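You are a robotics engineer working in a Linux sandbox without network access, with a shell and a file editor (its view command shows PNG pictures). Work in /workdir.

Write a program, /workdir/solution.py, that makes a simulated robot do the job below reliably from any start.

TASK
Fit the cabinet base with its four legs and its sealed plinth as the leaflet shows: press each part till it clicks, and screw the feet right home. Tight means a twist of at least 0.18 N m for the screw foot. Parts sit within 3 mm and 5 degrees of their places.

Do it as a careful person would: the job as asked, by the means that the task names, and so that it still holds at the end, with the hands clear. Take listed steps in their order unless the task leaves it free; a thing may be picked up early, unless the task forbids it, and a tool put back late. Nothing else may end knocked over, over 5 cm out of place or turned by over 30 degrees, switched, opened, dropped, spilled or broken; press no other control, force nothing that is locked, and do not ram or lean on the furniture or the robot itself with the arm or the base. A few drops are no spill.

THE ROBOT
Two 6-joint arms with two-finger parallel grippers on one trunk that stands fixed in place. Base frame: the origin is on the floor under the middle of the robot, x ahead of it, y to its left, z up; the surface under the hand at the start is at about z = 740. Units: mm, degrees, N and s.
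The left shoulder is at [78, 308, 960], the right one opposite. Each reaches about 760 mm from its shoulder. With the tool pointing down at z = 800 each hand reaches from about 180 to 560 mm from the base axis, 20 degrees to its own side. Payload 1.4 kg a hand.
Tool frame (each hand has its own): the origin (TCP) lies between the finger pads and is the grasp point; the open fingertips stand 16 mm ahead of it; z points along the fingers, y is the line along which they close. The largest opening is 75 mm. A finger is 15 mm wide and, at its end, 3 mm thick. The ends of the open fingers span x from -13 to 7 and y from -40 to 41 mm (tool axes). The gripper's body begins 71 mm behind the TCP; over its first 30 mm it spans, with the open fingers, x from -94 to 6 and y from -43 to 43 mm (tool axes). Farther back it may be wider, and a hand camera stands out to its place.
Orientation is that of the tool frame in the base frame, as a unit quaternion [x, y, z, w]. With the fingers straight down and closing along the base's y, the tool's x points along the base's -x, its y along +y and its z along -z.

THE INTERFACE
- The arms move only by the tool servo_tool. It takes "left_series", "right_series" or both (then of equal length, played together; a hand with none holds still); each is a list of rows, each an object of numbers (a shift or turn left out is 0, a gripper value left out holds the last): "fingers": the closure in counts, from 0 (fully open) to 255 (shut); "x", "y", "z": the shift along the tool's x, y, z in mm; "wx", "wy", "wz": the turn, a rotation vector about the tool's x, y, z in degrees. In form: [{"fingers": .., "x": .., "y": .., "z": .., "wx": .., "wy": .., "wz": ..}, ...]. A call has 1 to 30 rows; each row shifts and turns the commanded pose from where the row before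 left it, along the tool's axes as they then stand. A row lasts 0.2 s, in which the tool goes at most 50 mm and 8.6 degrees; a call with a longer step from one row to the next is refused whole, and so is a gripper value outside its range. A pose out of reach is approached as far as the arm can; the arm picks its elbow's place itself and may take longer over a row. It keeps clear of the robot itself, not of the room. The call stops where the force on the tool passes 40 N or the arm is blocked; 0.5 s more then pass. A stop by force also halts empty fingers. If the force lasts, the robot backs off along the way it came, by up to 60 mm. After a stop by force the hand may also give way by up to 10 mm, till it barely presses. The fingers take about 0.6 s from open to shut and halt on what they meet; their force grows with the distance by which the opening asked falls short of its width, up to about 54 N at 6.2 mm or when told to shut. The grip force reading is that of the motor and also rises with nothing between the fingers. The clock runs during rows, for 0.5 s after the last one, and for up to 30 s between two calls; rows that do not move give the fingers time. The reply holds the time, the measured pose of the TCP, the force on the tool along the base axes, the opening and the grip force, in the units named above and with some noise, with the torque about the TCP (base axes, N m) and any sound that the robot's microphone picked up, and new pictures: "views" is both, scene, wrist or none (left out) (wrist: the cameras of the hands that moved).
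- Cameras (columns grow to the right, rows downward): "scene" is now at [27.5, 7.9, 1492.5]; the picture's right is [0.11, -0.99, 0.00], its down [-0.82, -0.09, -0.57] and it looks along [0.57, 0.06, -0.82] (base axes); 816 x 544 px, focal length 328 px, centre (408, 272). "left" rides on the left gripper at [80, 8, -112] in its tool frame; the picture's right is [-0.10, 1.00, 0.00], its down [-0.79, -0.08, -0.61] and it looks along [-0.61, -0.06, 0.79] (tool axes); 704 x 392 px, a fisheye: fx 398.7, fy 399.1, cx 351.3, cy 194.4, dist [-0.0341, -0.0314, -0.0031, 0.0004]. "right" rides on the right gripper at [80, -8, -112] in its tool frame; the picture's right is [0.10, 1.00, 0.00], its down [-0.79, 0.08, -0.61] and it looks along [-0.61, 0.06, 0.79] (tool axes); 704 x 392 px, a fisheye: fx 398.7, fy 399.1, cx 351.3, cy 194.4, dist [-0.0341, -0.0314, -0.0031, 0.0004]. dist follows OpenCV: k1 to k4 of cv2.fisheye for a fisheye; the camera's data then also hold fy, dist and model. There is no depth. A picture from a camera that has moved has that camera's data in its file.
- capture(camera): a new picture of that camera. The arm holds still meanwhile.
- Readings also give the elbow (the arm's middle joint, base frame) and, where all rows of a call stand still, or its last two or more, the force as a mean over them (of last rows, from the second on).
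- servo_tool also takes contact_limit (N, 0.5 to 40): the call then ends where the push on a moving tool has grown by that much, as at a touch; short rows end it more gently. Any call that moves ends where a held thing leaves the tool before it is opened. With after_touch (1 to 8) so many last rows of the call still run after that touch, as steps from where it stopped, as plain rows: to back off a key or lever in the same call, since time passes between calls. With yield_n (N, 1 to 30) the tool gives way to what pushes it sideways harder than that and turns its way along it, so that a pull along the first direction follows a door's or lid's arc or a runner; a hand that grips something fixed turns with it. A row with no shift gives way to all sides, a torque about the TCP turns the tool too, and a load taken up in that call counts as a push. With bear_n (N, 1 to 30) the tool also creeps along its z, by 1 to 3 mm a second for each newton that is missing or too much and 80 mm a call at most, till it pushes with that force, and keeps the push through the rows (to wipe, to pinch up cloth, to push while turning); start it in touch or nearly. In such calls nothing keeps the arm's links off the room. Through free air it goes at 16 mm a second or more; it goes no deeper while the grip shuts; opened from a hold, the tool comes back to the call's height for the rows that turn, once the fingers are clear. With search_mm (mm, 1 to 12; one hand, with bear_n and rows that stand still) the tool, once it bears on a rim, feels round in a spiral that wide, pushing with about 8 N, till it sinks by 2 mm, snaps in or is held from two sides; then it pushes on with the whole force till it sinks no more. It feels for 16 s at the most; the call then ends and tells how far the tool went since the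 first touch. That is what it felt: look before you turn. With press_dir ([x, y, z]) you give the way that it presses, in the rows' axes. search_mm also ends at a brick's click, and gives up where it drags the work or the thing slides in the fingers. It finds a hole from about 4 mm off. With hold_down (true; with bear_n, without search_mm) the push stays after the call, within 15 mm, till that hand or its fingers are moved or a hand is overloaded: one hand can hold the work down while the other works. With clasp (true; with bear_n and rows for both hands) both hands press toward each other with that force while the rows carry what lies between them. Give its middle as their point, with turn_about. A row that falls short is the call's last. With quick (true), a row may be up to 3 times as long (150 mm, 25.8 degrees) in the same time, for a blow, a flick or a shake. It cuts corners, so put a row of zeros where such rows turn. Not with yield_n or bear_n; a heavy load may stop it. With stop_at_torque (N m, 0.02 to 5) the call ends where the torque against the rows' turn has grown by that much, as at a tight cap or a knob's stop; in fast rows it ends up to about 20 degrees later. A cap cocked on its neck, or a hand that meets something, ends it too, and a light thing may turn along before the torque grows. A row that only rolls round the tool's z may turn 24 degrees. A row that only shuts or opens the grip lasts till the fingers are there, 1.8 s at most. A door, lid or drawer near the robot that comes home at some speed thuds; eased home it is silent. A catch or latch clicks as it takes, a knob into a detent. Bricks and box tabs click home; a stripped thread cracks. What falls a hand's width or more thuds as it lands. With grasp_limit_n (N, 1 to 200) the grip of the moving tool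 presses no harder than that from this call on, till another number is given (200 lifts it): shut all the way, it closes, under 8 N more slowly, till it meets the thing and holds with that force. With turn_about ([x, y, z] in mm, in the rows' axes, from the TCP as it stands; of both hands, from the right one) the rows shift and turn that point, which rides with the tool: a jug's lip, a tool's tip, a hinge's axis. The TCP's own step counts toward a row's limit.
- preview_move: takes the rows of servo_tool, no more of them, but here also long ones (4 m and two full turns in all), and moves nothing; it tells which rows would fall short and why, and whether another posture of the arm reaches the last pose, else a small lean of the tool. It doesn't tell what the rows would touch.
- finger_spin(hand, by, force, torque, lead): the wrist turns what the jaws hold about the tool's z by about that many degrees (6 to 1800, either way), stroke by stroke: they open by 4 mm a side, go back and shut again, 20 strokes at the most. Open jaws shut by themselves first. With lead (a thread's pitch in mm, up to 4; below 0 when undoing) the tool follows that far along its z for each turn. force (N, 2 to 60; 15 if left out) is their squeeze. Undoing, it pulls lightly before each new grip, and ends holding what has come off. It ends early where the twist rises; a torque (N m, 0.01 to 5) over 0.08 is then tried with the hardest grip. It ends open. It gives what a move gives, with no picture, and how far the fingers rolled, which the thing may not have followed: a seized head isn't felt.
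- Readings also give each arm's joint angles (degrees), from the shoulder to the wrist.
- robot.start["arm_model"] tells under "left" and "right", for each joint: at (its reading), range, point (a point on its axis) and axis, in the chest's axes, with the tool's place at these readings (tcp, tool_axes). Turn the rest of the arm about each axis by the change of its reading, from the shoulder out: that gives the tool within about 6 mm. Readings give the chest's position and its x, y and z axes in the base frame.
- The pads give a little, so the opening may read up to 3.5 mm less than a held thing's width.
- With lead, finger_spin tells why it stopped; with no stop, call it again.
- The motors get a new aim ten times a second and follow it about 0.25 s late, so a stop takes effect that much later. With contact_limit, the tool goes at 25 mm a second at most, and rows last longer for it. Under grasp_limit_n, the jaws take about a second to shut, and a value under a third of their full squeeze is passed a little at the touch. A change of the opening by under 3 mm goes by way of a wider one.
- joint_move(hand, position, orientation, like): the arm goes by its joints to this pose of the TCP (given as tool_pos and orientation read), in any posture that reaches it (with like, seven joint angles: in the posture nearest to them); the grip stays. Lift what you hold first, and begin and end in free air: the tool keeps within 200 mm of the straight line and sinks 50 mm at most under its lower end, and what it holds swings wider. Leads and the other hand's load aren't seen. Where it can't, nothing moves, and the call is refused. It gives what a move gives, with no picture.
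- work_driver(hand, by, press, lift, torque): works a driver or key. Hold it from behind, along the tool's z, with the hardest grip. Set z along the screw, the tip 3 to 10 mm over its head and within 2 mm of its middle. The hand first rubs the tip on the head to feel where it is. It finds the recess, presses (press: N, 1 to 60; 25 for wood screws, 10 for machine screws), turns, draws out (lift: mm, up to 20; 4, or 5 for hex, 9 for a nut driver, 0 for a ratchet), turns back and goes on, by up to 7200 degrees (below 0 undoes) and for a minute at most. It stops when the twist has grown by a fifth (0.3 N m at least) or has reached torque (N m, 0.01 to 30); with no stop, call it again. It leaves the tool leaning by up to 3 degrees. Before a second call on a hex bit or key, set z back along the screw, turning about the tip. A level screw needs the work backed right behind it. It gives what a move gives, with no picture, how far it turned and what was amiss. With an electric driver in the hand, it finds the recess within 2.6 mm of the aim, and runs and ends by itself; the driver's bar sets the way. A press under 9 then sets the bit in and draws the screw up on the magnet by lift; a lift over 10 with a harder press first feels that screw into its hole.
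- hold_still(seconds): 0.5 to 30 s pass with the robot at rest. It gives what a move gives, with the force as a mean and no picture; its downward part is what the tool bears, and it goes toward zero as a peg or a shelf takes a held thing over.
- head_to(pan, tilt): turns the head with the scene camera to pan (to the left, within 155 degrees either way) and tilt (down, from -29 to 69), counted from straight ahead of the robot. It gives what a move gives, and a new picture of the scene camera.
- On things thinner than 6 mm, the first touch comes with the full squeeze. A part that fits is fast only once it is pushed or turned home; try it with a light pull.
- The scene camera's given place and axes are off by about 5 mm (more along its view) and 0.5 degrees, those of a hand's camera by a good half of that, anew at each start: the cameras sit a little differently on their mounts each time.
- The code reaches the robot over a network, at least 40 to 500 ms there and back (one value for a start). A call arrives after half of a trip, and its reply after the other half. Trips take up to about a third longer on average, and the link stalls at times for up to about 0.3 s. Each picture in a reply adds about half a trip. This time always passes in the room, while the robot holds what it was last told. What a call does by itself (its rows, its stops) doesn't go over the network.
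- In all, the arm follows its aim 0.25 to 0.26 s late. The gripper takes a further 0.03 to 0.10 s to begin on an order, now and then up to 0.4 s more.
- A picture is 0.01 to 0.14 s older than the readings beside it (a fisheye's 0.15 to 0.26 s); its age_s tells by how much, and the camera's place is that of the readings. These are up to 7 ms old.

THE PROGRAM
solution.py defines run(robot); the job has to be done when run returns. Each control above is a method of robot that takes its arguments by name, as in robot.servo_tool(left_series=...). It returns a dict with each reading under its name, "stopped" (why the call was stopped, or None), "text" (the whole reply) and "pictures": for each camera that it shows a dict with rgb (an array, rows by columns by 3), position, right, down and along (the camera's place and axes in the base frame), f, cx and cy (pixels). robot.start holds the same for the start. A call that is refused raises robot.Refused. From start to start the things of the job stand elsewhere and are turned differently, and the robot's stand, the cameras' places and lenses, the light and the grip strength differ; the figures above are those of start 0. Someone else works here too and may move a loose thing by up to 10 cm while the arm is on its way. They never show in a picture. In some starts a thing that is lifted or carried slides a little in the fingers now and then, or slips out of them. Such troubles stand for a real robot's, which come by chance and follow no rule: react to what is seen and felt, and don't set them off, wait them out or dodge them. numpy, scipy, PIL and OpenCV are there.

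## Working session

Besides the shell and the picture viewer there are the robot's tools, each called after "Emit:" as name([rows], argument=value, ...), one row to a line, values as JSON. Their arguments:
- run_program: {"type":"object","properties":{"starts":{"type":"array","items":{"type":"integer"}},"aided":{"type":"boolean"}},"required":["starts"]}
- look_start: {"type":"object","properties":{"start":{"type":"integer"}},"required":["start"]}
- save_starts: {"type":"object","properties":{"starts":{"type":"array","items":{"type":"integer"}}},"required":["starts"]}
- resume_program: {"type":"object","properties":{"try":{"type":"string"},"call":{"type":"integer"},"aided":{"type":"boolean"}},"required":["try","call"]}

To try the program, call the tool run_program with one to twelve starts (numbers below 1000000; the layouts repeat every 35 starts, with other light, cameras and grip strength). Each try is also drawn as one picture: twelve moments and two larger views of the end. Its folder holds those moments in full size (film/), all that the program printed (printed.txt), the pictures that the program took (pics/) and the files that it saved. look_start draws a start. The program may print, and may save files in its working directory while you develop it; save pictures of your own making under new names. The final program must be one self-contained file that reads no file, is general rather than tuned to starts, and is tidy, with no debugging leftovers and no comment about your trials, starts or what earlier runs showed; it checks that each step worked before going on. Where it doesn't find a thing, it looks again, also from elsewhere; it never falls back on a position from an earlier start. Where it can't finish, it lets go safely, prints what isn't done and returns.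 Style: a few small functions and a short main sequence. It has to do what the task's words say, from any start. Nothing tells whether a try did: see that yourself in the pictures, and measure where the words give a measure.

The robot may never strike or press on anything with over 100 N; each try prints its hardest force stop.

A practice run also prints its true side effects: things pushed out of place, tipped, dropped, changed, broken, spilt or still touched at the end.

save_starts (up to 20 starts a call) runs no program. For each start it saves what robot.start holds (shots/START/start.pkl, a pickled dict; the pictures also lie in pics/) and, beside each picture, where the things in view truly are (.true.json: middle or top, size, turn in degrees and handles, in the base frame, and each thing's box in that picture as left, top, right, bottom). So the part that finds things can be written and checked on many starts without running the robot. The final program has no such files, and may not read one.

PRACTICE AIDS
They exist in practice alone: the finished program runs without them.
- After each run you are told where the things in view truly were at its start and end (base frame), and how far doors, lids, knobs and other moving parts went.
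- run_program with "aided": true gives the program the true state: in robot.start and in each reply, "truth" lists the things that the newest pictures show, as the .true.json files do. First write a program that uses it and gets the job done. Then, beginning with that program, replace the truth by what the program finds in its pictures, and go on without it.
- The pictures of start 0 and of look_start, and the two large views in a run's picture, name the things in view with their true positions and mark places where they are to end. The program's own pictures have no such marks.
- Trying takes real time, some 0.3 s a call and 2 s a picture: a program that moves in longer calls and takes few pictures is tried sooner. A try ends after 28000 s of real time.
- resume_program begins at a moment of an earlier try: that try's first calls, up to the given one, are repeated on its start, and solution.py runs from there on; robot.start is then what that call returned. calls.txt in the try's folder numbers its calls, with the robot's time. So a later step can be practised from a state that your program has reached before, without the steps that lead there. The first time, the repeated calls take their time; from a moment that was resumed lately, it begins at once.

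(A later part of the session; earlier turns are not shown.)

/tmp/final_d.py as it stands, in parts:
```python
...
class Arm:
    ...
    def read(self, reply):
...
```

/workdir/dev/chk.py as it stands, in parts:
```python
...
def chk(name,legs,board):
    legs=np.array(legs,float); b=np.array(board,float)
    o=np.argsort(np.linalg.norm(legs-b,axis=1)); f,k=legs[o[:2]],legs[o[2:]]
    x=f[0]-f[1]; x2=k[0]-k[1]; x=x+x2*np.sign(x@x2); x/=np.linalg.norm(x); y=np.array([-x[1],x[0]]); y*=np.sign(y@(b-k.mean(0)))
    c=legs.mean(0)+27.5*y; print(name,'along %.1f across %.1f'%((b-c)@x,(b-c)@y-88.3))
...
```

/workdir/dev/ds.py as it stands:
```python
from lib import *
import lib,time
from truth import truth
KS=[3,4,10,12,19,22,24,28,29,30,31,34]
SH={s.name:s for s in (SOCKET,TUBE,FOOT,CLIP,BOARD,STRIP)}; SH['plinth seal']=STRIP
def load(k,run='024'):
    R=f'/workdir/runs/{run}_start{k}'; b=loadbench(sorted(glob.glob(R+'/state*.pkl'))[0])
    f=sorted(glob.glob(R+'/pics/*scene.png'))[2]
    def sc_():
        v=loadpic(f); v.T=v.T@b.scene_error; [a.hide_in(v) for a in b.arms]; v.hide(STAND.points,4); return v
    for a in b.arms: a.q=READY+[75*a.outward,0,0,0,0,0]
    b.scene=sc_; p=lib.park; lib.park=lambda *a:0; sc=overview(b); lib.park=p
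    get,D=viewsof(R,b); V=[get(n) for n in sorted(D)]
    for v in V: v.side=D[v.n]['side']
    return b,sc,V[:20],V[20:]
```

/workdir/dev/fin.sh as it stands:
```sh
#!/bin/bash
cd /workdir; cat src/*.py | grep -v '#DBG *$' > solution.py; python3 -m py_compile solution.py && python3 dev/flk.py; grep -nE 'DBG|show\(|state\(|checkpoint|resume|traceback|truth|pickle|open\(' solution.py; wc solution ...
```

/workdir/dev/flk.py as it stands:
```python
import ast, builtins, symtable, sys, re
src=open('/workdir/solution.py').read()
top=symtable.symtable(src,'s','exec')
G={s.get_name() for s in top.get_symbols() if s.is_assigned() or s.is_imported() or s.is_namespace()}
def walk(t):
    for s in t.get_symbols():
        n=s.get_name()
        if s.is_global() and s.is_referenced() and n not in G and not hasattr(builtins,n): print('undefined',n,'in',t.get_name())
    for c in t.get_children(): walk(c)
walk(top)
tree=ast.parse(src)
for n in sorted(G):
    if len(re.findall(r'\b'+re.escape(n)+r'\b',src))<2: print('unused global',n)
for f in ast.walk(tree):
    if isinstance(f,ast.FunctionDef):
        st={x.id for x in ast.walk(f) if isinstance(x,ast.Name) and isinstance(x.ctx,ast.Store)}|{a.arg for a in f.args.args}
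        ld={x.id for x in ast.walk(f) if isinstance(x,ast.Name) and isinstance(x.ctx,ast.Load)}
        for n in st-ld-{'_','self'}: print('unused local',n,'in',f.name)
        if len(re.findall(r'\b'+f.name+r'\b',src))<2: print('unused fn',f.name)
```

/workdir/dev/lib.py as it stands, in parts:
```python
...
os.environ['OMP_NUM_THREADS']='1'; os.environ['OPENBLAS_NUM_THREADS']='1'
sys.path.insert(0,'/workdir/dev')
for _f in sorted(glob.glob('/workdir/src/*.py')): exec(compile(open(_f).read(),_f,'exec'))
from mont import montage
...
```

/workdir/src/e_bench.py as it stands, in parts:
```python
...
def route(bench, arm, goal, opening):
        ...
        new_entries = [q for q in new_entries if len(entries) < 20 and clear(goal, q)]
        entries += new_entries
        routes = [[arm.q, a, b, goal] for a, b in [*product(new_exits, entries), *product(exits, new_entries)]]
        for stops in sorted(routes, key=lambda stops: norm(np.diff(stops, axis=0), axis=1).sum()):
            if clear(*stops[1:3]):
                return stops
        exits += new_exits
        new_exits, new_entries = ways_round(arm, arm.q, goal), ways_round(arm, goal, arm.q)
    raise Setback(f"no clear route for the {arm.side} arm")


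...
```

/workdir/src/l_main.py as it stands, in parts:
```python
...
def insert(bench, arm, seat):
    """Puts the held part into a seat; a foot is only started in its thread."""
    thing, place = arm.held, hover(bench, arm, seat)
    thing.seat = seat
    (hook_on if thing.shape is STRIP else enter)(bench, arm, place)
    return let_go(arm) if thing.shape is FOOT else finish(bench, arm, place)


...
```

```bash
cd /workdir/dev; timeout 200 python3 dry.py 3 8 2>&1 | tail -8; cd ..; dev/fin.sh; python3 -c "import ast;ast.parse(open('/workdir/solution.py').read())"; diff /tmp/final_d.py solution.py; cp solution.py /tmp/final_e.py; rm -rf /tmp/src_e; cp -r src /tmp/src_e
```

```text
stroke right 232.5 164.9999999999999
stroke left 220.0 180.0
watch 51 [-35.76 -18.88  42.56  26.39   7.68 -93.75] 1000000 [-102.75 -219.19  199.61]
Setback: no clear route for the right arm
9 ['run', 'work', 'fit_next', 'put_in', 'pick_up', 'approach', 'park', 'travel', 'route']
watch 79 [ 14.59 -21.28  44.47  24.39  28.21 -84.54] 451963 [259.91 -58.46 133.47]
The legs and the plinth are fitted.
567 calls 1401.4 s
  2204  14404 106995 solution.py
0
500a501
>         self.balks = 0          # how often the robot has held it back since it last got through
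537a539,542
>     @property
>     def holding(self):
>         return self.held is not None and abs(self.width - self.span) <= 5
> 
614c619
<                 self.aim = self.q + lead
---
>                 self.aim, self.balks = self.q + lead, self.balks + 1
711a717
>         self.mirages = []                     # the long parts that near views did not bear out
803c809
<         return np.minimum(bench.clearance(balls), gap_between(balls[:, ::-2], other_balls))
---
>         return np.c_[bench.clearance(balls), gap_between(balls[:, ::-2], other_balls)]
805c811
<     def wanted_gap(q):
---
>     def wanted_gaps(q):
807c813
<         return min(18, *(gap - 3 + apart(T, end) / 9 for end, gap in ends))
---
>         return np.min([(18, min(20 + 25 * arm.balks, 70)), *(gap - 3 + apart(T, end) / 9 for end, gap in ends)], 0)
811c817
<         return all((gaps(part) > [wanted_gap(q) for q in part]).all() for part in (path[::-5], path))
---
>         return all((gaps(part) > [wanted_gaps(q) for q in part]).all() for part in (path[::-5], path))
832a839
>     arm.balks = 0
1056c1063
<     known = [thing for thing in bench.things if thing.home] + bench.all(LEAFLET) * (shape is STRIP)
---
>     known = [thing for thing in bench.things if thing.home] + bench.all(LEAFLET if shape is STRIP else PANEL)
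1058c1065,1067
<     T = best_boxes(plan_view(scene, feature, TABLE + height), TABLE + height, *size, 1)[0]
---
>     tried = [thing.at[:2] for thing in bench.mirages if thing.shape is shape]
>     poses = best_boxes(plan_view(scene, feature, TABLE + height), TABLE + height, *size, 1 + min(len(tried) // 2, 3))
>     T = min(poses, key=lambda T: sum(norm(T[:2, 3] - place) < 40 for place in tried))
1242a1252
>     bench.mirages.append(thing)
1257a1268
>         bench.mirages.remove(thing)
1754a1766,1767
>         if not arm.holding:
>             raise Setback(f"the {arm.held.shape.name} has slipped out of the fingers")
1775c1788
<         if k == 0 and not bench.other(arm).watching:
---
>         if k == 0 and arm.holding and not bench.other(arm).watching:
2139c2152
<     if arm.held is None or abs(arm.width - arm.span) > 5:
---
>     if not arm.holding:
```

```bash
cd /workdir/dev; sed -n '/^def approach/,/^def take_hold/p' ../src/h_grasp.py | head -30; head -8 dry.py; rm -rf /tmp/old; mkdir -p /tmp/old; sed 's#/workdir/src/#/tmp/src_d/#' lib.py > /tmp/old/lib.py; sed "s#/workdir/src/#/tmp/src_d/#" dry.py > /tmp/old/dry.py; (PYTHONPATH=/workdir/dev timeout 170 python3 /tmp/old/dry.py 3 8 2>&1 | grep -A1 -E "Setback|fitted|Not done" > /tmp/o1.txt) & (timeout 170 python3 dry.py 7 8 2>&1 | grep -A1 -E "Setback|fitted|Not done" > /tmp/o2.txt); wait; echo OLD; cat /tmp/o1.txt; echo NEW7; cat /tmp/o2.txt; grep -h "no clear route" ../runs/03[268]*/printed.txt | sort | uniq -c
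```

```text
def approach(bench, arm, T, grip):
    """Takes the hand to above a grip, with the other arm out of the way; it opens wide where there is room."""
    goal = arm.reach(above(T @ grip.T, 50))
    wide, narrow = bench.clearance([arm.balls(goal, OPEN), arm.balls(goal, grip.opening)])
    opening = OPEN if wide > min(10, narrow - 1) else grip.opening
    park(bench, bench.other(arm))
    if arm.width > opening + 3:
        arm.set_fingers(opening)
    travel(bench, arm, goal, opening)


def look_again(bench, arm, thing):
    """Sees from close by exactly where a loose thing is."""
    view, shape, screens = arm.look(), thing.shape, bench.around(thing)
    poses = [slide(view, shape, thing.T @ turn(Z * angle), 30, 1.5, screens)[1]
             for angle in ((-7.5, 0, 7.5) if shape.rings else (0,))]
    spread = (3, 3, 3, 6, 6, 1.5) if shape in LEGS else (0.3, 0.3, 3 if shape.rings else 0.5, 4, 4, 1)
    spread = (3, 3, 3, 3, 3, 4) if shape is CLIP and 15 < tilt(thing.T) < 165 else spread
    found = best_fit(fit([view], shape, T, spread, screens=screens, prior=thing.T) for T in [thing.T, *poses])
    show('p', view, [(shape, found.T)]); print('pick', shape.name, arm.side, thing.at, round(tilt(thing.T)), round(found.support, 2), untwist(inv(thing.T) @ found.T))  #DBG
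    if found.support < 0.33:
        raise bench.lose(thing)
    thing.T = aligned(found.T[:3, 3], found.T[:3, 2], thing.T[:3, 1]) if shape in LEGS else found.T


def take_hold(bench, arm, thing, grip):
from ds import *
import traceback
sh={s.name:s for s in list(globals().values()) if isinstance(s,Shape)}
k=int(sys.argv[1]); b,sc,C,V=load(k); b.things=[mkthing(sh[n],T,False) for n,T in pickle.load(open(f'/tmp/things{k}.pkl','rb'))]; b.panel=b.all(PANEL)[0]
for t in b.all(*COLOURS): t.T=resting(b,t).T
class R(FakeRobot):
    class Refused(Exception): pass
    n=0; rows=0
OLD
NEW7
```

```bash
cd /workdir/dev; ls /tmp/things*.pkl; head -5 ds.py; cp ds.py /tmp/old/; sed -i "s#sys.path.insert(0,'/workdir/dev')#sys.path.append('/workdir/dev')#" /tmp/old/*.py; (PYTHONPATH=/tmp/old timeout 130 python3 /tmp/old/dry.py 3 8 > /tmp/o1.txt 2>&1) & (sed 's/raise Setback(f"no clear route/print("ENDS",[g for _,g in ends],len(exits),len(entries)); &/' ../src/e_bench.py > /tmp/e_dbg.py; mkdir -p /tmp/new; rm -rf /tmp/src_n; cp -r ../src /tmp/src_n; cp /tmp/e_dbg.py /tmp/src_n/e_bench.py; for f in lib ds dry; do sed 's#/tmp/src_d/#/tmp/src_n/#' /tmp/old/$f.py > /tmp/new/$f.py; done; PYTHONPATH=/tmp/new timeout 130 python3 /tmp/new/dry.py 3 8 > /tmp/o2.txt 2>&1); wait; for f in o1 o2; do echo $f; grep -A1 -E "ENDS|Setback|fitted|Not done|Error" /tmp/$f.txt; done
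```

```text
/tmp/things10.pkl
/tmp/things12.pkl
/tmp/things19.pkl
/tmp/things22.pkl
/tmp/things24.pkl
/tmp/things28.pkl
/tmp/things29.pkl
/tmp/things3.pkl
/tmp/things30.pkl
/tmp/things31.pkl
/tmp/things34.pkl
/tmp/things4.pkl
from lib import *
import lib,time
from truth import truth
KS=[3,4,10,12,19,22,24,28,29,30,31,34]
SH={s.name:s for s in (SOCKET,TUBE,FOOT,CLIP,BOARD,STRIP)}; SH['plinth seal']=STRIP
o1
ModuleNotFoundError: No module named 'cv2'
o2
ModuleNotFoundError: No module named 'cv2'
```

```bash
cd /workdir/dev; (timeout 125 python3 -u /tmp/old/dry.py 3 8 > /tmp/o1.txt 2>&1) & (timeout 125 python3 -u /tmp/new/dry.py 3 8 > /tmp/o2.txt 2>&1); wait; for f in o1 o2; do echo $f; grep -A1 -E "ENDS|Setback|fitted|Not done|Error" /tmp/$f.txt; done; cmp /workdir/solution.py /tmp/final_e.py && echo same
```

```text
o1
Setback: the right arm was x
9 ['run', 'work', 'fit_next', 'put_in', 'insert', 'enter', 'poise', 'hop', 'follow']
Setback: the right arm was x
7 ['run', 'work', 'free_hands', 'put_aside', 'set_down', 'hop', 'follow']
--
Setback: no clear route for the right arm
9 ['run', 'work', 'fit_next', 'put_in', 'pick_up', 'approach', 'park', 'travel', 'route']
--
The legs and the plinth are fitted.
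567 calls 1401.4 s
o2
Setback: the right arm was x
9 ['run', 'work', 'fit_next', 'put_in', 'insert', 'enter', 'poise', 'hop', 'follow']
Setback: the right arm was x
7 ['run', 'work', 'free_hands', 'put_aside', 'set_down', 'hop', 'follow']
--
ENDS [array([ 6.65, 78.08]), array([ 47.3 , 387.04])] 1 23
Setback: no clear route for the right arm
9 ['run', 'work', 'fit_next', 'put_in', 'pick_up', 'approach', 'park', 'travel', 'route']
--
The legs and the plinth are fitted.
567 calls 1401.4 s
same
```

Emit:
run_program(starts=[174,178,148,149,150,151,152,153,154,155,156,157])

```text
start 174: the program ran to its end; ended at 1900 s after 964 calls; force stops 0; side effects: none; picture: runs/042_start174/film.png
truly, at the start (base frame, mm): cabinet base panel middle [385.0, -101.0, 749.0], turned -91.0 degrees; plinth clip middle [440.0, 139.0, 773.0], turned 81.0 degrees; plinth clip middle [454.0, -337.0, 773.0], turned -103.0 degrees; plinth board middle [364.0, -552.0, 792.0], turned 178.0 degrees; leg socket middle [299.0, 343.0, 768.0], turned 73.0 degrees; leg tube middle [253.0, 130.0, 786.0], turned -89.0 degrees; screw foot middle [411.0, 219.0, 762.0], turned -89.0 degrees; leg socket middle [231.0, -269.0, 768.0], turned 138.0 degrees; leg tube middle [598.0, -145.0, 779.0], turned 34.0 degrees; screw foot middle [410.0, -416.0, 762.0], turned -91.0 degrees; leg socket middle [445.0, 395.0, 758.0], turned -135.0 degrees; leg tube middle [600.0, 178.0, 758.0], turned 118.0 degrees; screw foot middle [635.0, 127.0, 759.0], turned -171.0 degrees; leg socket middle [330.0, -415.0, 771.0], turned -91.0 degrees; leg tube middle [331.0, -330.0, 786.0], turned -91.0 degrees; screw foot middle [581.0, -386.0, 759.0], turned 86.0 degrees
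truly, at the end (base frame, mm): cabinet base panel middle [384.0, -101.0, 749.0], turned -91.0 degrees; plinth clip middle [440.0, 13.0, 794.0], turned -91.0 degrees; plinth clip middle [435.0, -217.0, 794.0], turned -91.0 degrees; plinth board middle [472.0, -102.0, 804.0], turned -91.0 degrees; leg socket middle [286.0, 16.0, 765.0], turned 14.0 degrees; leg tube middle [286.0, 16.0, 803.0], turned -106.0 degrees; screw foot middle [286.0, 16.0, 840.0], turned -125.0 degrees; leg socket middle [282.0, -214.0, 765.0], turned 121.0 degrees; leg tube middle [431.0, 13.0, 803.0], turned 78.0 degrees; screw foot middle [282.0, -214.0, 840.0], turned -42.0 degrees; leg socket middle [431.0, 13.0, 765.0], turned 164.0 degrees; leg tube middle [282.0, -214.0, 803.0], turned -4.0 degrees; screw foot middle [431.0, 13.0, 840.0], turned -178.0 degrees; leg socket middle [427.0, -217.0, 765.0], turned -47.0 degrees; leg tube middle [427.0, -217.0, 803.0], turned -62.0 degrees; screw foot middle [427.0, -217.0, 840.0], turned 107.0 degrees
Setback: a plinth clip is not quite home
Setback: the sealing strip is not where it was
Setback: the sealing strip is not where it was
The legs and the plinth are fitted.

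start 178: the program ran to its end; ended at 1840 s after 865 calls; force stops 0; side effects: none; picture: runs/042_start178/film.png
truly, at the start (base frame, mm): cabinet base panel middle [329.0, -52.0, 749.0], turned -88.0 degrees; plinth clip middle [455.0, 171.0, 773.0], turned 33.0 degrees; plinth clip middle [412.0, -284.0, 773.0], turned -100.0 degrees; plinth board middle [392.0, -455.0, 792.0], turned -178.0 degrees; leg socket middle [267.0, 418.0, 757.0], turned -122.0 degrees; leg tube middle [214.0, 176.0, 786.0], turned -92.0 degrees; screw foot middle [377.0, 257.0, 762.0], turned -92.0 degrees; leg socket middle [291.0, -235.0, 769.0], turned -175.0 degrees; leg tube middle [225.0, -567.0, 779.0], turned -123.0 degrees; screw foot middle [372.0, -366.0, 762.0], turned -88.0 degrees; leg socket middle [353.0, 318.0, 764.0], turned -63.0 degrees; leg tube middle [294.0, 174.0, 786.0], turned -92.0 degrees; screw foot middle [648.0, 257.0, 759.0], turned -2.0 degrees; leg socket middle [508.0, -271.0, 760.0], turned -55.0 degrees; leg tube middle [534.0, -157.0, 779.0], turned 121.0 degrees; screw foot middle [388.0, -562.0, 759.0], turned -69.0 degrees
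truly, at the end (base frame, mm): cabinet base panel middle [330.0, -54.0, 749.0], turned -88.0 degrees; plinth clip middle [380.0, 63.0, 794.0], turned -88.0 degrees; plinth clip middle [388.0, -167.0, 794.0], turned -88.0 degrees; plinth board middle [419.0, -50.0, 804.0], turned -88.0 degrees; leg socket middle [226.0, 58.0, 765.0], turned 165.0 degrees; leg tube middle [226.0, 58.0, 803.0], turned -75.0 degrees; screw foot middle [226.0, 58.0, 840.0], turned -108.0 degrees; leg socket middle [379.0, -167.0, 765.0], turned -173.0 degrees; leg tube middle [234.0, -172.0, 803.0], turned -1.0 degrees; screw foot middle [379.0, -167.0, 840.0], turned -32.0 degrees; leg socket middle [234.0, -172.0, 765.0], turned 21.0 degrees; leg tube middle [371.0, 63.0, 803.0], turned -105.0 degrees; screw foot middle [371.0, 63.0, 840.0], turned -32.0 degrees; leg socket middle [371.0, 63.0, 765.0], turned 25.0 degrees; leg tube middle [379.0, -167.0, 803.0], turned 137.0 degrees; screw foot middle [234.0, -172.0, 840.0], turned 13.0 degrees
Setback: the leg socket sits badly in the fingers
The legs and the plinth are fitted.

start 148: the program ran to its end; ended at 1868 s after 866 calls; force stops 0; side effects: none; picture: runs/042_start148/film.png
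truly, at the start (base frame, mm): cabinet base panel middle [364.0, -41.0, 749.0], turned -87.0 degrees; plinth clip middle [514.0, 192.0, 773.0], turned -149.0 degrees; plinth clip middle [424.0, -297.0, 773.0], turned 132.0 degrees; plinth board middle [386.0, -465.0, 792.0], turned 177.0 degrees; leg socket middle [430.0, 410.0, 757.0], turned -140.0 degrees; leg tube middle [241.0, 359.0, 779.0], turned 16.0 degrees; screw foot middle [435.0, 265.0, 762.0], turned -90.0 degrees; leg socket middle [276.0, -383.0, 771.0], turned -89.0 degrees; leg tube middle [319.0, -586.0, 779.0], turned -85.0 degrees; screw foot middle [436.0, -381.0, 762.0], turned -89.0 degrees; leg socket middle [575.0, 304.0, 760.0], turned 17.0 degrees; leg tube middle [587.0, -24.0, 779.0], turned 9.0 degrees; screw foot middle [673.0, 180.0, 759.0], turned -44.0 degrees; leg socket middle [211.0, -195.0, 758.0], turned -105.0 degrees; leg tube middle [355.0, -297.0, 786.0], turned -89.0 degrees; screw foot middle [577.0, -391.0, 760.0], turned -172.0 degrees
truly, at the end (base frame, mm): cabinet base panel middle [364.0, -41.0, 749.0], turned -87.0 degrees; plinth clip middle [412.0, 76.0, 794.0], turned -88.0 degrees; plinth clip middle [423.0, -154.0, 794.0], turned -88.0 degrees; plinth board middle [452.0, -38.0, 804.0], turned -88.0 degrees; leg socket middle [404.0, 76.0, 765.0], turned 175.0 degrees; leg tube middle [259.0, 69.0, 803.0], turned -72.0 degrees; screw foot middle [259.0, 69.0, 840.0], turned -106.0 degrees; leg socket middle [259.0, 69.0, 765.0], turned -27.0 degrees; leg tube middle [269.0, -161.0, 803.0], turned -8.0 degrees; screw foot middle [269.0, -161.0, 840.0], turned -31.0 degrees; leg socket middle [414.0, -154.0, 765.0], turned -45.0 degrees; leg tube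 middle [404.0, 76.0, 803.0], turned 27.0 degrees; screw foot middle [404.0, 76.0, 840.0], turned -46.0 degrees; leg socket middle [269.0, -161.0, 765.0], turned -81.0 degrees; leg tube middle [414.0, -154.0, 803.0], turned -72.0 degrees; screw foot middle [414.0, -154.0, 840.0], turned -134.0 degrees
Setback: a plinth clip is not quite home
Setback: a plinth board is not quite home
Setback: a sealing strip is not quite home
The legs and the plinth are fitted.

start 149: the program ran to its end; ended at 1977 s after 897 calls; force stops 0; side effects: none; picture: runs/042_start149/film.png
truly, at the start (base frame, mm): cabinet base panel middle [420.0, -44.0, 749.0], turned -86.0 degrees; plinth clip middle [559.0, 204.0, 773.0], turned -158.0 degrees; plinth clip middle [386.0, -355.0, 773.0], turned -142.0 degrees; plinth board middle [491.0, -475.0, 792.0], turned 177.0 degrees; leg socket middle [318.0, 334.0, 757.0], turned -41.0 degrees; leg tube middle [325.0, 180.0, 786.0], turned -90.0 degrees; screw foot middle [485.0, 265.0, 762.0], turned -90.0 degrees; leg socket middle [276.0, -217.0, 758.0], turned 104.0 degrees; leg tube middle [308.0, -284.0, 786.0], turned -86.0 degrees; screw foot middle [474.0, -356.0, 762.0], turned -86.0 degrees; leg socket middle [535.0, 475.0, 758.0], turned 51.0 degrees; leg tube middle [405.0, 180.0, 786.0], turned -90.0 degrees; screw foot middle [701.0, 190.0, 759.0], turned -113.0 degrees; leg socket middle [604.0, -230.0, 760.0], turned 60.0 degrees; leg tube middle [388.0, -277.0, 786.0], turned -86.0 degrees; screw foot middle [669.0, -382.0, 759.0], turned 15.0 degrees
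truly, at the end (base frame, mm): cabinet base panel middle [421.0, -43.0, 749.0], turned -86.0 degrees; plinth clip middle [466.0, 76.0, 794.0], turned -86.0 degrees; plinth clip middle [483.0, -153.0, 794.0], turned -85.0 degrees; plinth board middle [509.0, -37.0, 804.0], turned -86.0 degrees; leg socket middle [458.0, 75.0, 765.0], turned 158.0 degrees; leg tube middle [313.0, 65.0, 803.0], turned -101.0 degrees; screw foot middle [458.0, 75.0, 840.0], turned -97.0 degrees; leg socket middle [330.0, -165.0, 765.0], turned 109.0 degrees; leg tube middle [330.0, -165.0, 803.0], turned -67.0 degrees; screw foot middle [330.0, -165.0, 840.0], turned -29.0 degrees; leg socket middle [313.0, 65.0, 765.0], turned -18.0 degrees; leg tube middle [458.0, 75.0, 803.0], turned -101.0 degrees; screw foot middle [313.0, 65.0, 840.0], turned -127.0 degrees; leg socket middle [474.0, -154.0, 765.0], turned 87.0 degrees; leg tube middle [474.0, -154.0, 803.0], turned -66.0 degrees; screw foot middle [474.0, -154.0, 840.0], turned 54.0 degrees
Setback: the screw foot has moved in the fingers
The legs and the plinth are fitted.

start 150: the program ran to its end; ended at 2089 s after 933 calls; force stops 0; side effects: none; picture: runs/042_start150/film.png
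truly, at the start (base frame, mm): cabinet base panel middle [353.0, -39.0, 749.0], turned -87.0 degrees; plinth clip middle [462.0, 184.0, 773.0], turned -53.0 degrees; plinth clip middle [445.0, -336.0, 773.0], turned 43.0 degrees; plinth board middle [357.0, -457.0, 792.0], turned -180.0 degrees; leg socket middle [360.0, 403.0, 758.0], turned -83.0 degrees; leg tube middle [225.0, 180.0, 786.0], turned -90.0 degrees; screw foot middle [385.0, 265.0, 762.0], turned -90.0 degrees; leg socket middle [348.0, -539.0, 757.0], turned 10.0 degrees; leg tube middle [237.0, -277.0, 786.0], turned -87.0 degrees; screw foot middle [540.0, -260.0, 760.0], turned 175.0 degrees; leg socket middle [483.0, 394.0, 766.0], turned 4.0 degrees; leg tube middle [548.0, 27.0, 779.0], turned -4.0 degrees; screw foot middle [465.0, 265.0, 762.0], turned -90.0 degrees; leg socket middle [201.0, -216.0, 758.0], turned -173.0 degrees; leg tube middle [317.0, -272.0, 786.0], turned -87.0 degrees; screw foot middle [543.0, -372.0, 760.0], turned 147.0 degrees
truly, at the end (base frame, mm): cabinet base panel middle [353.0, -40.0, 749.0], turned -86.0 degrees; plinth clip middle [400.0, 79.0, 794.0], turned -87.0 degrees; plinth clip middle [413.0, -151.0, 794.0], turned -87.0 degrees; plinth board middle [440.0, -35.0, 804.0], turned -87.0 degrees; leg socket middle [246.0, 69.0, 765.0], turned 162.0 degrees; leg tube middle [246.0, 69.0, 803.0], turned -101.0 degrees; screw foot middle [391.0, 78.0, 840.0], turned -105.0 degrees; leg socket middle [405.0, -152.0, 765.0], turned 73.0 degrees; leg tube middle [260.0, -161.0, 803.0], turned -98.0 degrees; screw foot middle [260.0, -161.0, 840.0], turned 37.0 degrees; leg socket middle [260.0, -161.0, 765.0], turned -41.0 degrees; leg tube middle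 [391.0, 78.0, 803.0], turned -46.0 degrees; screw foot middle [246.0, 69.0, 840.0], turned -127.0 degrees; leg socket middle [391.0, 78.0, 765.0], turned -136.0 degrees; leg tube middle [405.0, -152.0, 803.0], turned -68.0 degrees; screw foot middle [405.0, -152.0, 840.0], turned 172.0 degrees
Setback: the left arm was stopped in row 7 (left hand): the held thing left the tool; the commanded pose is now the measured one
The legs and the plinth are fitted.

start 151: the program ran to its end; ended at 1676 s after 860 calls; force stops 0; side effects: none; picture: runs/042_start151/film.png
truly, at the start (base frame, mm): cabinet base panel middle [320.0, -94.0, 749.0], turned -86.0 degrees; plinth clip middle [338.0, 212.0, 773.0], turned 113.0 degrees; plinth clip middle [437.0, -350.0, 773.0], turned 56.0 degrees; plinth board middle [385.0, -521.0, 792.0], turned -177.0 degrees; leg socket middle [447.0, 324.0, 757.0], turned -69.0 degrees; leg tube middle [225.0, 130.0, 786.0], turned -90.0 degrees; screw foot middle [663.0, 69.0, 759.0], turned -43.0 degrees; leg socket middle [210.0, -405.0, 771.0], turned -94.0 degrees; leg tube middle [216.0, -320.0, 786.0], turned -94.0 degrees; screw foot middle [370.0, -416.0, 762.0], turned -94.0 degrees; leg socket middle [357.0, 311.0, 758.0], turned -13.0 degrees; leg tube middle [305.0, 130.0, 786.0], turned -90.0 degrees; screw foot middle [465.0, 215.0, 762.0], turned -90.0 degrees; leg socket middle [535.0, -190.0, 757.0], turned 23.0 degrees; leg tube middle [296.0, -326.0, 786.0], turned -94.0 degrees; screw foot middle [549.0, -378.0, 759.0], turned 161.0 degrees
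truly, at the end (base frame, mm): cabinet base panel middle [331.0, -91.0, 749.0], turned -89.0 degrees; plinth clip middle [381.0, 25.0, 794.0], turned -88.0 degrees; plinth clip middle [387.0, -205.0, 794.0], turned -88.0 degrees; plinth board middle [418.0, -89.0, 804.0], turned -89.0 degrees; leg socket middle [373.0, 25.0, 765.0], turned -114.0 degrees; leg tube middle [228.0, 21.0, 803.0], turned -119.0 degrees; screw foot middle [373.0, 25.0, 840.0], turned -19.0 degrees; leg socket middle [234.0, -209.0, 765.0], turned -62.0 degrees; leg tube middle [234.0, -209.0, 803.0], turned -33.0 degrees; screw foot middle [379.0, -205.0, 840.0], turned -62.0 degrees; leg socket middle [228.0, 21.0, 765.0], turned -77.0 degrees; leg tube middle [373.0, 25.0, 803.0], turned -103.0 degrees; screw foot middle [228.0, 21.0, 840.0], turned -122.0 degrees; leg socket middle [379.0, -205.0, 765.0], turned 40.0 degrees; leg tube middle [379.0, -205.0, 803.0], turned -77.0 degrees; screw foot middle [234.0, -209.0, 840.0], turned -32.0 degrees
The legs and the plinth are fitted.

start 152: the program ran to its end; ended at 1667 s after 798 calls; force stops 0; side effects: none; picture: runs/042_start152/film.png
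truly, at the start (base frame, mm): cabinet base panel middle [395.0, 9.0, 749.0], turned -93.0 degrees; plinth clip middle [500.0, 231.0, 773.0], turned 142.0 degrees; plinth clip middle [387.0, -222.0, 773.0], turned 116.0 degrees; plinth board middle [371.0, -443.0, 792.0], turned 163.0 degrees; leg socket middle [259.0, 409.0, 768.0], turned 130.0 degrees; leg tube middle [345.0, 517.0, 779.0], turned -173.0 degrees; screw foot middle [612.0, 356.0, 759.0], turned -72.0 degrees; leg socket middle [237.0, -301.0, 771.0], turned -89.0 degrees; leg tube middle [590.0, -76.0, 779.0], turned -27.0 degrees; screw foot middle [397.0, -298.0, 762.0], turned -89.0 degrees; leg socket middle [396.0, 372.0, 768.0], turned -178.0 degrees; leg tube middle [355.0, 230.0, 786.0], turned -90.0 degrees; screw foot middle [515.0, 315.0, 762.0], turned -90.0 degrees; leg socket middle [317.0, -299.0, 771.0], turned -89.0 degrees; leg tube middle [316.0, -214.0, 786.0], turned -89.0 degrees; screw foot middle [602.0, -342.0, 759.0], turned 148.0 degrees
truly, at the end (base frame, mm): cabinet base panel middle [395.0, 10.0, 749.0], turned -94.0 degrees; plinth clip middle [457.0, 121.0, 794.0], turned -93.0 degrees; plinth clip middle [441.0, -108.0, 794.0], turned -93.0 degrees; plinth board middle [483.0, 5.0, 804.0], turned -94.0 degrees; leg socket middle [302.0, 131.0, 765.0], turned 67.0 degrees; leg tube middle [302.0, 131.0, 803.0], turned 108.0 degrees; screw foot middle [447.0, 122.0, 840.0], turned -104.0 degrees; leg socket middle [288.0, -99.0, 765.0], turned -93.0 degrees; leg tube middle [433.0, -108.0, 803.0], turned -46.0 degrees; screw foot middle [288.0, -99.0, 840.0], turned -24.0 degrees; leg socket middle [447.0, 122.0, 765.0], turned 147.0 degrees; leg tube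 middle [447.0, 122.0, 803.0], turned -94.0 degrees; screw foot middle [302.0, 131.0, 840.0], turned -150.0 degrees; leg socket middle [433.0, -108.0, 765.0], turned -62.0 degrees; leg tube middle [288.0, -99.0, 803.0], turned -63.0 degrees; screw foot middle [433.0, -108.0, 840.0], turned -172.0 degrees
Setback: a plinth clip is not quite home
Setback: a sealing strip is not quite home
The legs and the plinth are fitted.

start 153: the program ran to its end; ended at 1706 s after 852 calls; force stops 0; side effects: none; picture: runs/042_start153/film.png
truly, at the start (base frame, mm): cabinet base panel middle [504.0, 50.0, 749.0], turned -99.0 degrees; plinth clip middle [501.0, 310.0, 773.0], turned -35.0 degrees; plinth clip middle [463.0, -200.0, 773.0], turned 117.0 degrees; plinth board middle [486.0, -401.0, 792.0], turned 177.0 degrees; leg socket middle [488.0, 443.0, 758.0], turned 163.0 degrees; leg tube middle [325.0, 280.0, 786.0], turned -90.0 degrees; screw foot middle [578.0, 574.0, 759.0], turned -117.0 degrees; leg socket middle [319.0, -281.0, 771.0], turned -90.0 degrees; leg tube middle [320.0, -196.0, 786.0], turned -90.0 degrees; screw foot middle [479.0, -282.0, 762.0], turned -90.0 degrees; leg socket middle [643.0, 414.0, 757.0], turned -91.0 degrees; leg tube middle [405.0, 280.0, 786.0], turned -90.0 degrees; screw foot middle [640.0, 329.0, 759.0], turned 171.0 degrees; leg socket middle [645.0, -54.0, 758.0], turned -90.0 degrees; leg tube middle [656.0, -182.0, 779.0], turned -93.0 degrees; screw foot middle [618.0, -293.0, 760.0], turned -107.0 degrees
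truly, at the end (base frame, mm): cabinet base panel middle [451.0, 46.0, 749.0], turned -106.0 degrees; plinth clip middle [533.0, 143.0, 794.0], turned -105.0 degrees; plinth clip middle [471.0, -79.0, 794.0], turned -106.0 degrees; plinth board middle [535.0, 22.0, 804.0], turned -105.0 degrees; leg socket middle [385.0, 184.0, 765.0], turned 111.0 degrees; leg tube middle [385.0, 184.0, 803.0], turned -106.0 degrees; screw foot middle [525.0, 145.0, 840.0], turned -132.0 degrees; leg socket middle [323.0, -38.0, 765.0], turned -61.0 degrees; leg tube middle [323.0, -38.0, 803.0], turned -61.0 degrees; screw foot middle [323.0, -38.0, 840.0], turned -69.0 degrees; leg socket middle [525.0, 145.0, 765.0], turned -167.0 degrees; leg tube middle [525.0, 145.0, 803.0], turned -106.0 degrees; screw foot middle [385.0, 184.0, 840.0], turned 167.0 degrees; leg socket middle [463.0, -77.0, 765.0], turned -60.0 degrees; leg tube middle [463.0, -77.0, 803.0], turned -94.0 degrees; screw foot middle [463.0, -77.0, 840.0], turned -57.0 degrees
The legs and the plinth are fitted.

start 154: the program ran to its end; ended at 1936 s after 871 calls; force stops 0; side effects: none; picture: runs/042_start154/film.png
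truly, at the start (base frame, mm): cabinet base panel middle [311.0, -101.0, 749.0], turned -94.0 degrees; plinth clip middle [382.0, 127.0, 773.0], turned 151.0 degrees; plinth clip middle [417.0, -404.0, 773.0], turned -144.0 degrees; plinth board middle [409.0, -502.0, 792.0], turned 175.0 degrees; leg socket middle [488.0, 383.0, 758.0], turned -40.0 degrees; leg tube middle [585.0, 178.0, 779.0], turned 170.0 degrees; screw foot middle [385.0, 215.0, 762.0], turned -90.0 degrees; leg socket middle [225.0, -415.0, 771.0], turned -90.0 degrees; leg tube middle [225.0, -330.0, 786.0], turned -90.0 degrees; screw foot middle [525.0, -229.0, 759.0], turned 13.0 degrees; leg socket middle [332.0, 362.0, 758.0], turned 34.0 degrees; leg tube middle [305.0, 130.0, 786.0], turned -90.0 degrees; screw foot middle [465.0, 215.0, 762.0], turned -90.0 degrees; leg socket middle [340.0, -615.0, 757.0], turned -150.0 degrees; leg tube middle [305.0, -330.0, 786.0], turned -90.0 degrees; screw foot middle [627.0, -384.0, 759.0], turned 156.0 degrees
truly, at the end (base frame, mm): cabinet base panel middle [317.0, -97.0, 749.0], turned -95.0 degrees; plinth clip middle [381.0, 13.0, 794.0], turned -95.0 degrees; plinth clip middle [361.0, -217.0, 794.0], turned -95.0 degrees; plinth board middle [405.0, -105.0, 804.0], turned -95.0 degrees; leg socket middle [373.0, 13.0, 765.0], turned -105.0 degrees; leg tube middle [373.0, 13.0, 803.0], turned 135.0 degrees; screw foot middle [373.0, 13.0, 840.0], turned -99.0 degrees; leg socket middle [207.0, -203.0, 765.0], turned -50.0 degrees; leg tube middle [207.0, -203.0, 803.0], turned -34.0 degrees; screw foot middle [207.0, -203.0, 840.0], turned -129.0 degrees; leg socket middle [228.0, 26.0, 765.0], turned -95.0 degrees; leg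 tube middle [228.0, 26.0, 803.0], turned -110.0 degrees; screw foot middle [228.0, 26.0, 840.0], turned -107.0 degrees; leg socket middle [352.0, -216.0, 765.0], turned -95.0 degrees; leg tube middle [352.0, -216.0, 803.0], turned -80.0 degrees; screw foot middle [352.0, -216.0, 840.0], turned -136.0 degrees
The legs and the plinth are fitted.

start 155: the program ran to its end; ended at 1691 s after 846 calls; force stops 0; side effects: none; picture: runs/042_start155/film.png
truly, at the start (base frame, mm): cabinet base panel middle [373.0, -37.0, 749.0], turned -91.0 degrees; plinth clip middle [462.0, 184.0, 773.0], turned 80.0 degrees; plinth clip middle [464.0, -290.0, 773.0], turned -110.0 degrees; plinth board middle [398.0, -465.0, 792.0], turned -179.0 degrees; leg socket middle [442.0, 346.0, 757.0], turned 179.0 degrees; leg tube middle [275.0, 180.0, 786.0], turned -90.0 degrees; screw foot middle [701.0, 257.0, 759.0], turned -157.0 degrees; leg socket middle [251.0, -340.0, 771.0], turned -98.0 degrees; leg tube middle [264.0, -256.0, 786.0], turned -98.0 degrees; screw foot middle [562.0, -286.0, 760.0], turned -161.0 degrees; leg socket middle [586.0, 29.0, 757.0], turned -18.0 degrees; leg tube middle [284.0, 348.0, 779.0], turned -92.0 degrees; screw foot middle [515.0, 265.0, 762.0], turned -90.0 degrees; leg socket middle [375.0, -548.0, 757.0], turned -13.0 degrees; leg tube middle [704.0, -289.0, 779.0], turned 74.0 degrees; screw foot middle [489.0, -375.0, 762.0], turned -98.0 degrees
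truly, at the end (base frame, mm): cabinet base panel middle [373.0, -38.0, 749.0], turned -91.0 degrees; plinth clip middle [428.0, 77.0, 794.0], turned -91.0 degrees; plinth clip middle [425.0, -153.0, 794.0], turned -91.0 degrees; plinth board middle [461.0, -39.0, 804.0], turned -91.0 degrees; leg socket middle [275.0, 79.0, 765.0], turned 118.0 degrees; leg tube middle [420.0, 77.0, 803.0], turned -91.0 degrees; screw foot middle [420.0, 77.0, 840.0], turned -153.0 degrees; leg socket middle [417.0, -153.0, 765.0], turned -24.0 degrees; leg tube middle [417.0, -153.0, 803.0], turned -100.0 degrees; screw foot middle [417.0, -153.0, 840.0], turned -139.0 degrees; leg socket middle [420.0, 77.0, 765.0], turned -4.0 degrees; leg tube middle [275.0, 79.0, 803.0], turned -154.0 degrees; screw foot middle [275.0, 79.0, 840.0], turned -109.0 degrees; leg socket middle [272.0, -151.0, 765.0], turned 107.0 degrees; leg tube middle [272.0, -151.0, 803.0], turned 89.0 degrees; screw foot middle [272.0, -151.0, 840.0], turned -34.0 degrees
The legs and the plinth are fitted.

start 156: the program ran to its end; ended at 1823 s after 936 calls; force stops 0; side effects: none; picture: runs/042_start156/film.png
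truly, at the start (base frame, mm): cabinet base panel middle [420.0, -64.0, 749.0], turned -91.0 degrees; plinth clip middle [440.0, 193.0, 773.0], turned -118.0 degrees; plinth clip middle [476.0, -359.0, 773.0], turned -141.0 degrees; plinth board middle [369.0, -451.0, 792.0], turned -180.0 degrees; leg socket middle [437.0, 428.0, 757.0], turned 58.0 degrees; leg tube middle [234.0, 112.0, 779.0], turned 165.0 degrees; screw foot middle [424.0, 290.0, 762.0], turned -90.0 degrees; leg socket middle [265.0, -368.0, 771.0], turned -89.0 degrees; leg tube middle [263.0, -283.0, 786.0], turned -89.0 degrees; screw foot middle [478.0, -533.0, 759.0], turned -95.0 degrees; leg socket middle [594.0, 84.0, 757.0], turned 6.0 degrees; leg tube middle [344.0, 205.0, 786.0], turned -90.0 degrees; screw foot middle [600.0, 231.0, 759.0], turned -164.0 degrees; leg socket middle [345.0, -367.0, 771.0], turned -89.0 degrees; leg tube middle [620.0, -203.0, 779.0], turned -102.0 degrees; screw foot middle [556.0, -356.0, 761.0], turned 68.0 degrees
truly, at the end (base frame, mm): cabinet base panel middle [419.0, -64.0, 749.0], turned -91.0 degrees; plinth clip middle [475.0, 51.0, 794.0], turned -89.0 degrees; plinth clip middle [471.0, -179.0, 794.0], turned -90.0 degrees; plinth board middle [507.0, -63.0, 804.0], turned -91.0 degrees; leg socket middle [322.0, 53.0, 765.0], turned -48.0 degrees; leg tube middle [322.0, 53.0, 803.0], turned 164.0 degrees; screw foot middle [322.0, 53.0, 840.0], turned -109.0 degrees; leg socket middle [317.0, -177.0, 765.0], turned -59.0 degrees; leg tube middle [317.0, -177.0, 803.0], turned -60.0 degrees; screw foot middle [317.0, -177.0, 840.0], turned -5.0 degrees; leg socket middle [467.0, 51.0, 765.0], turned -43.0 degrees; leg tube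 middle [467.0, 51.0, 803.0], turned -106.0 degrees; screw foot middle [467.0, 51.0, 840.0], turned -163.0 degrees; leg socket middle [462.0, -179.0, 765.0], turned -75.0 degrees; leg tube middle [462.0, -179.0, 803.0], turned -103.0 degrees; screw foot middle [462.0, -179.0, 840.0], turned 107.0 degrees
The legs and the plinth are fitted.

start 157: the program ran to its end; ended at 1620 s after 820 calls; force stops 0; side effects: none; picture: runs/042_start157/film.png
truly, at the start (base frame, mm): cabinet base panel middle [398.0, 10.0, 749.0], turned -90.0 degrees; plinth clip middle [436.0, 238.0, 773.0], turned -50.0 degrees; plinth clip middle [480.0, -237.0, 773.0], turned 133.0 degrees; plinth board middle [443.0, -449.0, 792.0], turned 164.0 degrees; leg socket middle [401.0, 567.0, 757.0], turned -76.0 degrees; leg tube middle [275.0, 230.0, 786.0], turned -90.0 degrees; screw foot middle [301.0, 439.0, 759.0], turned -93.0 degrees; leg socket middle [260.0, -302.0, 771.0], turned -93.0 degrees; leg tube middle [586.0, -248.0, 779.0], turned -176.0 degrees; screw foot middle [698.0, -228.0, 759.0], turned -17.0 degrees; leg socket middle [566.0, 74.0, 757.0], turned 127.0 degrees; leg tube middle [355.0, 230.0, 786.0], turned -90.0 degrees; screw foot middle [657.0, 371.0, 759.0], turned -176.0 degrees; leg socket middle [340.0, -306.0, 771.0], turned -93.0 degrees; leg tube middle [345.0, -221.0, 786.0], turned -93.0 degrees; screw foot middle [500.0, -315.0, 762.0], turned -93.0 degrees
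truly, at the end (base frame, mm): cabinet base panel middle [398.0, 11.0, 749.0], turned -90.0 degrees; plinth clip middle [452.0, 126.0, 794.0], turned -93.0 degrees; plinth clip middle [451.0, -104.0, 794.0], turned -93.0 degrees; plinth board middle [486.0, 10.0, 804.0], turned -90.0 degrees; leg socket middle [298.0, 127.0, 765.0], turned -166.0 degrees; leg tube middle [443.0, 126.0, 803.0], turned -120.0 degrees; screw foot middle [298.0, 127.0, 840.0], turned -154.0 degrees; leg socket middle [442.0, -104.0, 765.0], turned -63.0 degrees; leg tube middle [443.0, -104.0, 803.0], turned -146.0 degrees; screw foot middle [443.0, -104.0, 840.0], turned 25.0 degrees; leg socket middle [443.0, 126.0, 765.0], turned 97.0 degrees; leg tube middle [298.0, 127.0, 803.0], turned -105.0 degrees; screw foot middle [443.0, 126.0, 840.0], turned 168.0 degrees; leg socket middle [297.0, -103.0, 765.0], turned -63.0 degrees; leg tube middle [297.0, -103.0, 803.0], turned -63.0 degrees; screw foot middle [297.0, -103.0, 840.0], turned -34.0 degrees
The legs and the plinth are fitted.
```

```bash
cd /workdir/dev; cat chk.py | head -20; cat > /tmp/c42.py <<'EOF'
import sys; sys.path.insert(0,'/workdir/dev')
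from chk import chk
chk('174',[(286,16),(282,-214),(431,13),(427,-217)],(472,-102))
chk('178',[(226,58),(379,-167),(234,-172),(371,63)],(419,-50))
chk('148',[(404,76),(259,69),(414,-154),(269,-161)],(452,-38))
chk('149',[(458,75),(330,-165),(313,65),(474,-154)],(509,-37))
chk('150',[(246,69),(405,-152),(260,-161),(391,78)],(440,-35))
chk('151',[(373,25),(234,-209),(228,21),(379,-205)],(418,-89))
chk('152',[(302,131),(288,-99),(447,122),(433,-108)],(483,5))
chk('153',[(385,184),(323,-38),(525,145),(463,-77)],(535,22))
chk('154',[(373,13),(207,-203),(228,26),(352,-216)],(405,-105))
chk('155',[(275,79),(417,-153),(420,77),(272,-151)],(461,-39))
chk('156',[(322,53),(317,-177),(467,51),(462,-179)],(507,-63))
chk('157',[(298,127),(442,-104),(443,126),(297,-103)],(486,10))
EOF
python3 /tmp/c42.py | tail -12; python3 endview.py 042; cat ../src/j_screw.py | sed -n '/^def screw_home/,$p'
```

```text
import numpy as np,sys
# start: front-left hole, front-right hole, back holes (any order), board middle
def chk(name,legs,board):
    legs=np.array(legs,float); b=np.array(board,float)
    o=np.argsort(np.linalg.norm(legs-b,axis=1)); f,k=legs[o[:2]],legs[o[2:]]
    x=f[0]-f[1]; x2=k[0]-k[1]; x=x+x2*np.sign(x@x2); x/=np.linalg.norm(x); y=np.array([-x[1],x[0]]); y*=np.sign(y@(b-k.mean(0)))
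    c=legs.mean(0)+27.5*y; print(name,'along %.1f across %.1f'%((b-c)@x,(b-c)@y-88.3))
if __name__=='__main__':
  chk(105,[(535,20),(311,-31),(343,-173),(567,-122)],(414,37))
  chk(106,[(228,62),(226,-168),(371,-169),(373,61)],(414,-54))
  chk(107,[(268,81),(287,-148),(431,-137),(412,93)],(465,-18))
  chk(108,[(370,64),(225,58),(233,-171),(378,-166)],(418,-49))
  chk(109,[(511,3),(367,19),(485,-225),(341,-209)],(540,-116))
  chk(110,[(457,173),(313,156),(339,-72),(483,-56)],(513,63))
  chk(111,[(347,122),(343,-108),(492,119),(487,-111)],(532,2))
  chk(113,[(404,75),(259,67),(270,-162),(415,-155)],(451,-38))
  chk(114,[(311,63),(328,-167),(455,74),(473,-156)],(507,-37))
  chk(115,[(393,78),(248,70),(405.7,-152),(261,-160)],(443,-34))
  chk(116,[(368,24),(232,-212),(377,-206),(223,18)],(416,-89))
174 along 0.5 across -0.3
178 along 0.4 across 0.8
148 along 0.5 across -0.2
149 along 0.5 across -0.3
150 along 0.5 across -1.1
151 along -0.0 across -1.3
152 along 0.5 across -0.1
153 along 0.5 across -0.4
154 along 0.5 across -0.4
155 along 0.5 across -0.8
156 along 2.5 across -0.8
157 along 1.0 across 0.2
def screw_home(bench, foot):
    """Screws a started foot in, stroke by stroke, until it is down and tight; one that turns
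    on and on has missed its thread and is started anew."""
    arm, tool, stroke = longest_stroke(bench, foot)
    print('stroke', arm.side, stroke, tilt(tool))  #DBG
    park(bench, bench.other(arm))
    travel(bench, arm, arm.reach(above(bench.panel.T @ foot.seat @ tool, 40)), 70)
    while not foot.home:
        look_at_work(bench, arm)
        foot.T = shift(max(THREAD - foot.turned, 0) * LEAD / 360 * Z) @ bench.panel.T @ foot.seat
        arm.settle(foot.T @ tool)
        if apart(arm.tool, foot.T @ tool) < 8:
            arm.set_fingers(0)
        print('  foot', untwist(inv(foot.T @ tool) @ arm.tool)[3:], foot.turned, arm.width, tr(FOOT, foot.at))  #DBG
        if abs(arm.width - 50) > 5:
            raise bench.lose(foot)
        if foot.turned > THREAD + 500:
            arm.held, arm.grip, arm.span, foot.turned = foot, inv(tool), arm.width, 0
            withdraw(arm, 35)
            return insert(bench, arm, foot.seat)
        turned, tight = wind(arm, [arm.q] + spin(arm, foot.T, tool, stroke, 1, LEAD), THREAD - 60 - foot.turned)
        foot.turned += turned
        arm.relax()
        arm.set_fingers(70)
        if tight and foot.turned < THREAD - 150:
            raise Setback("a foot is stiff before it is home")
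        if not tight and turned < 5:
            raise Setback("a foot cannot be turned this way")
        if not tight:
            arm.follow(spin(arm, foot.T @ twist([0, 0, -turned, 0, 0, -turned * LEAD / 360]), tool, -turned, 8))
        foot.home = tight
    withdraw(arm)
```

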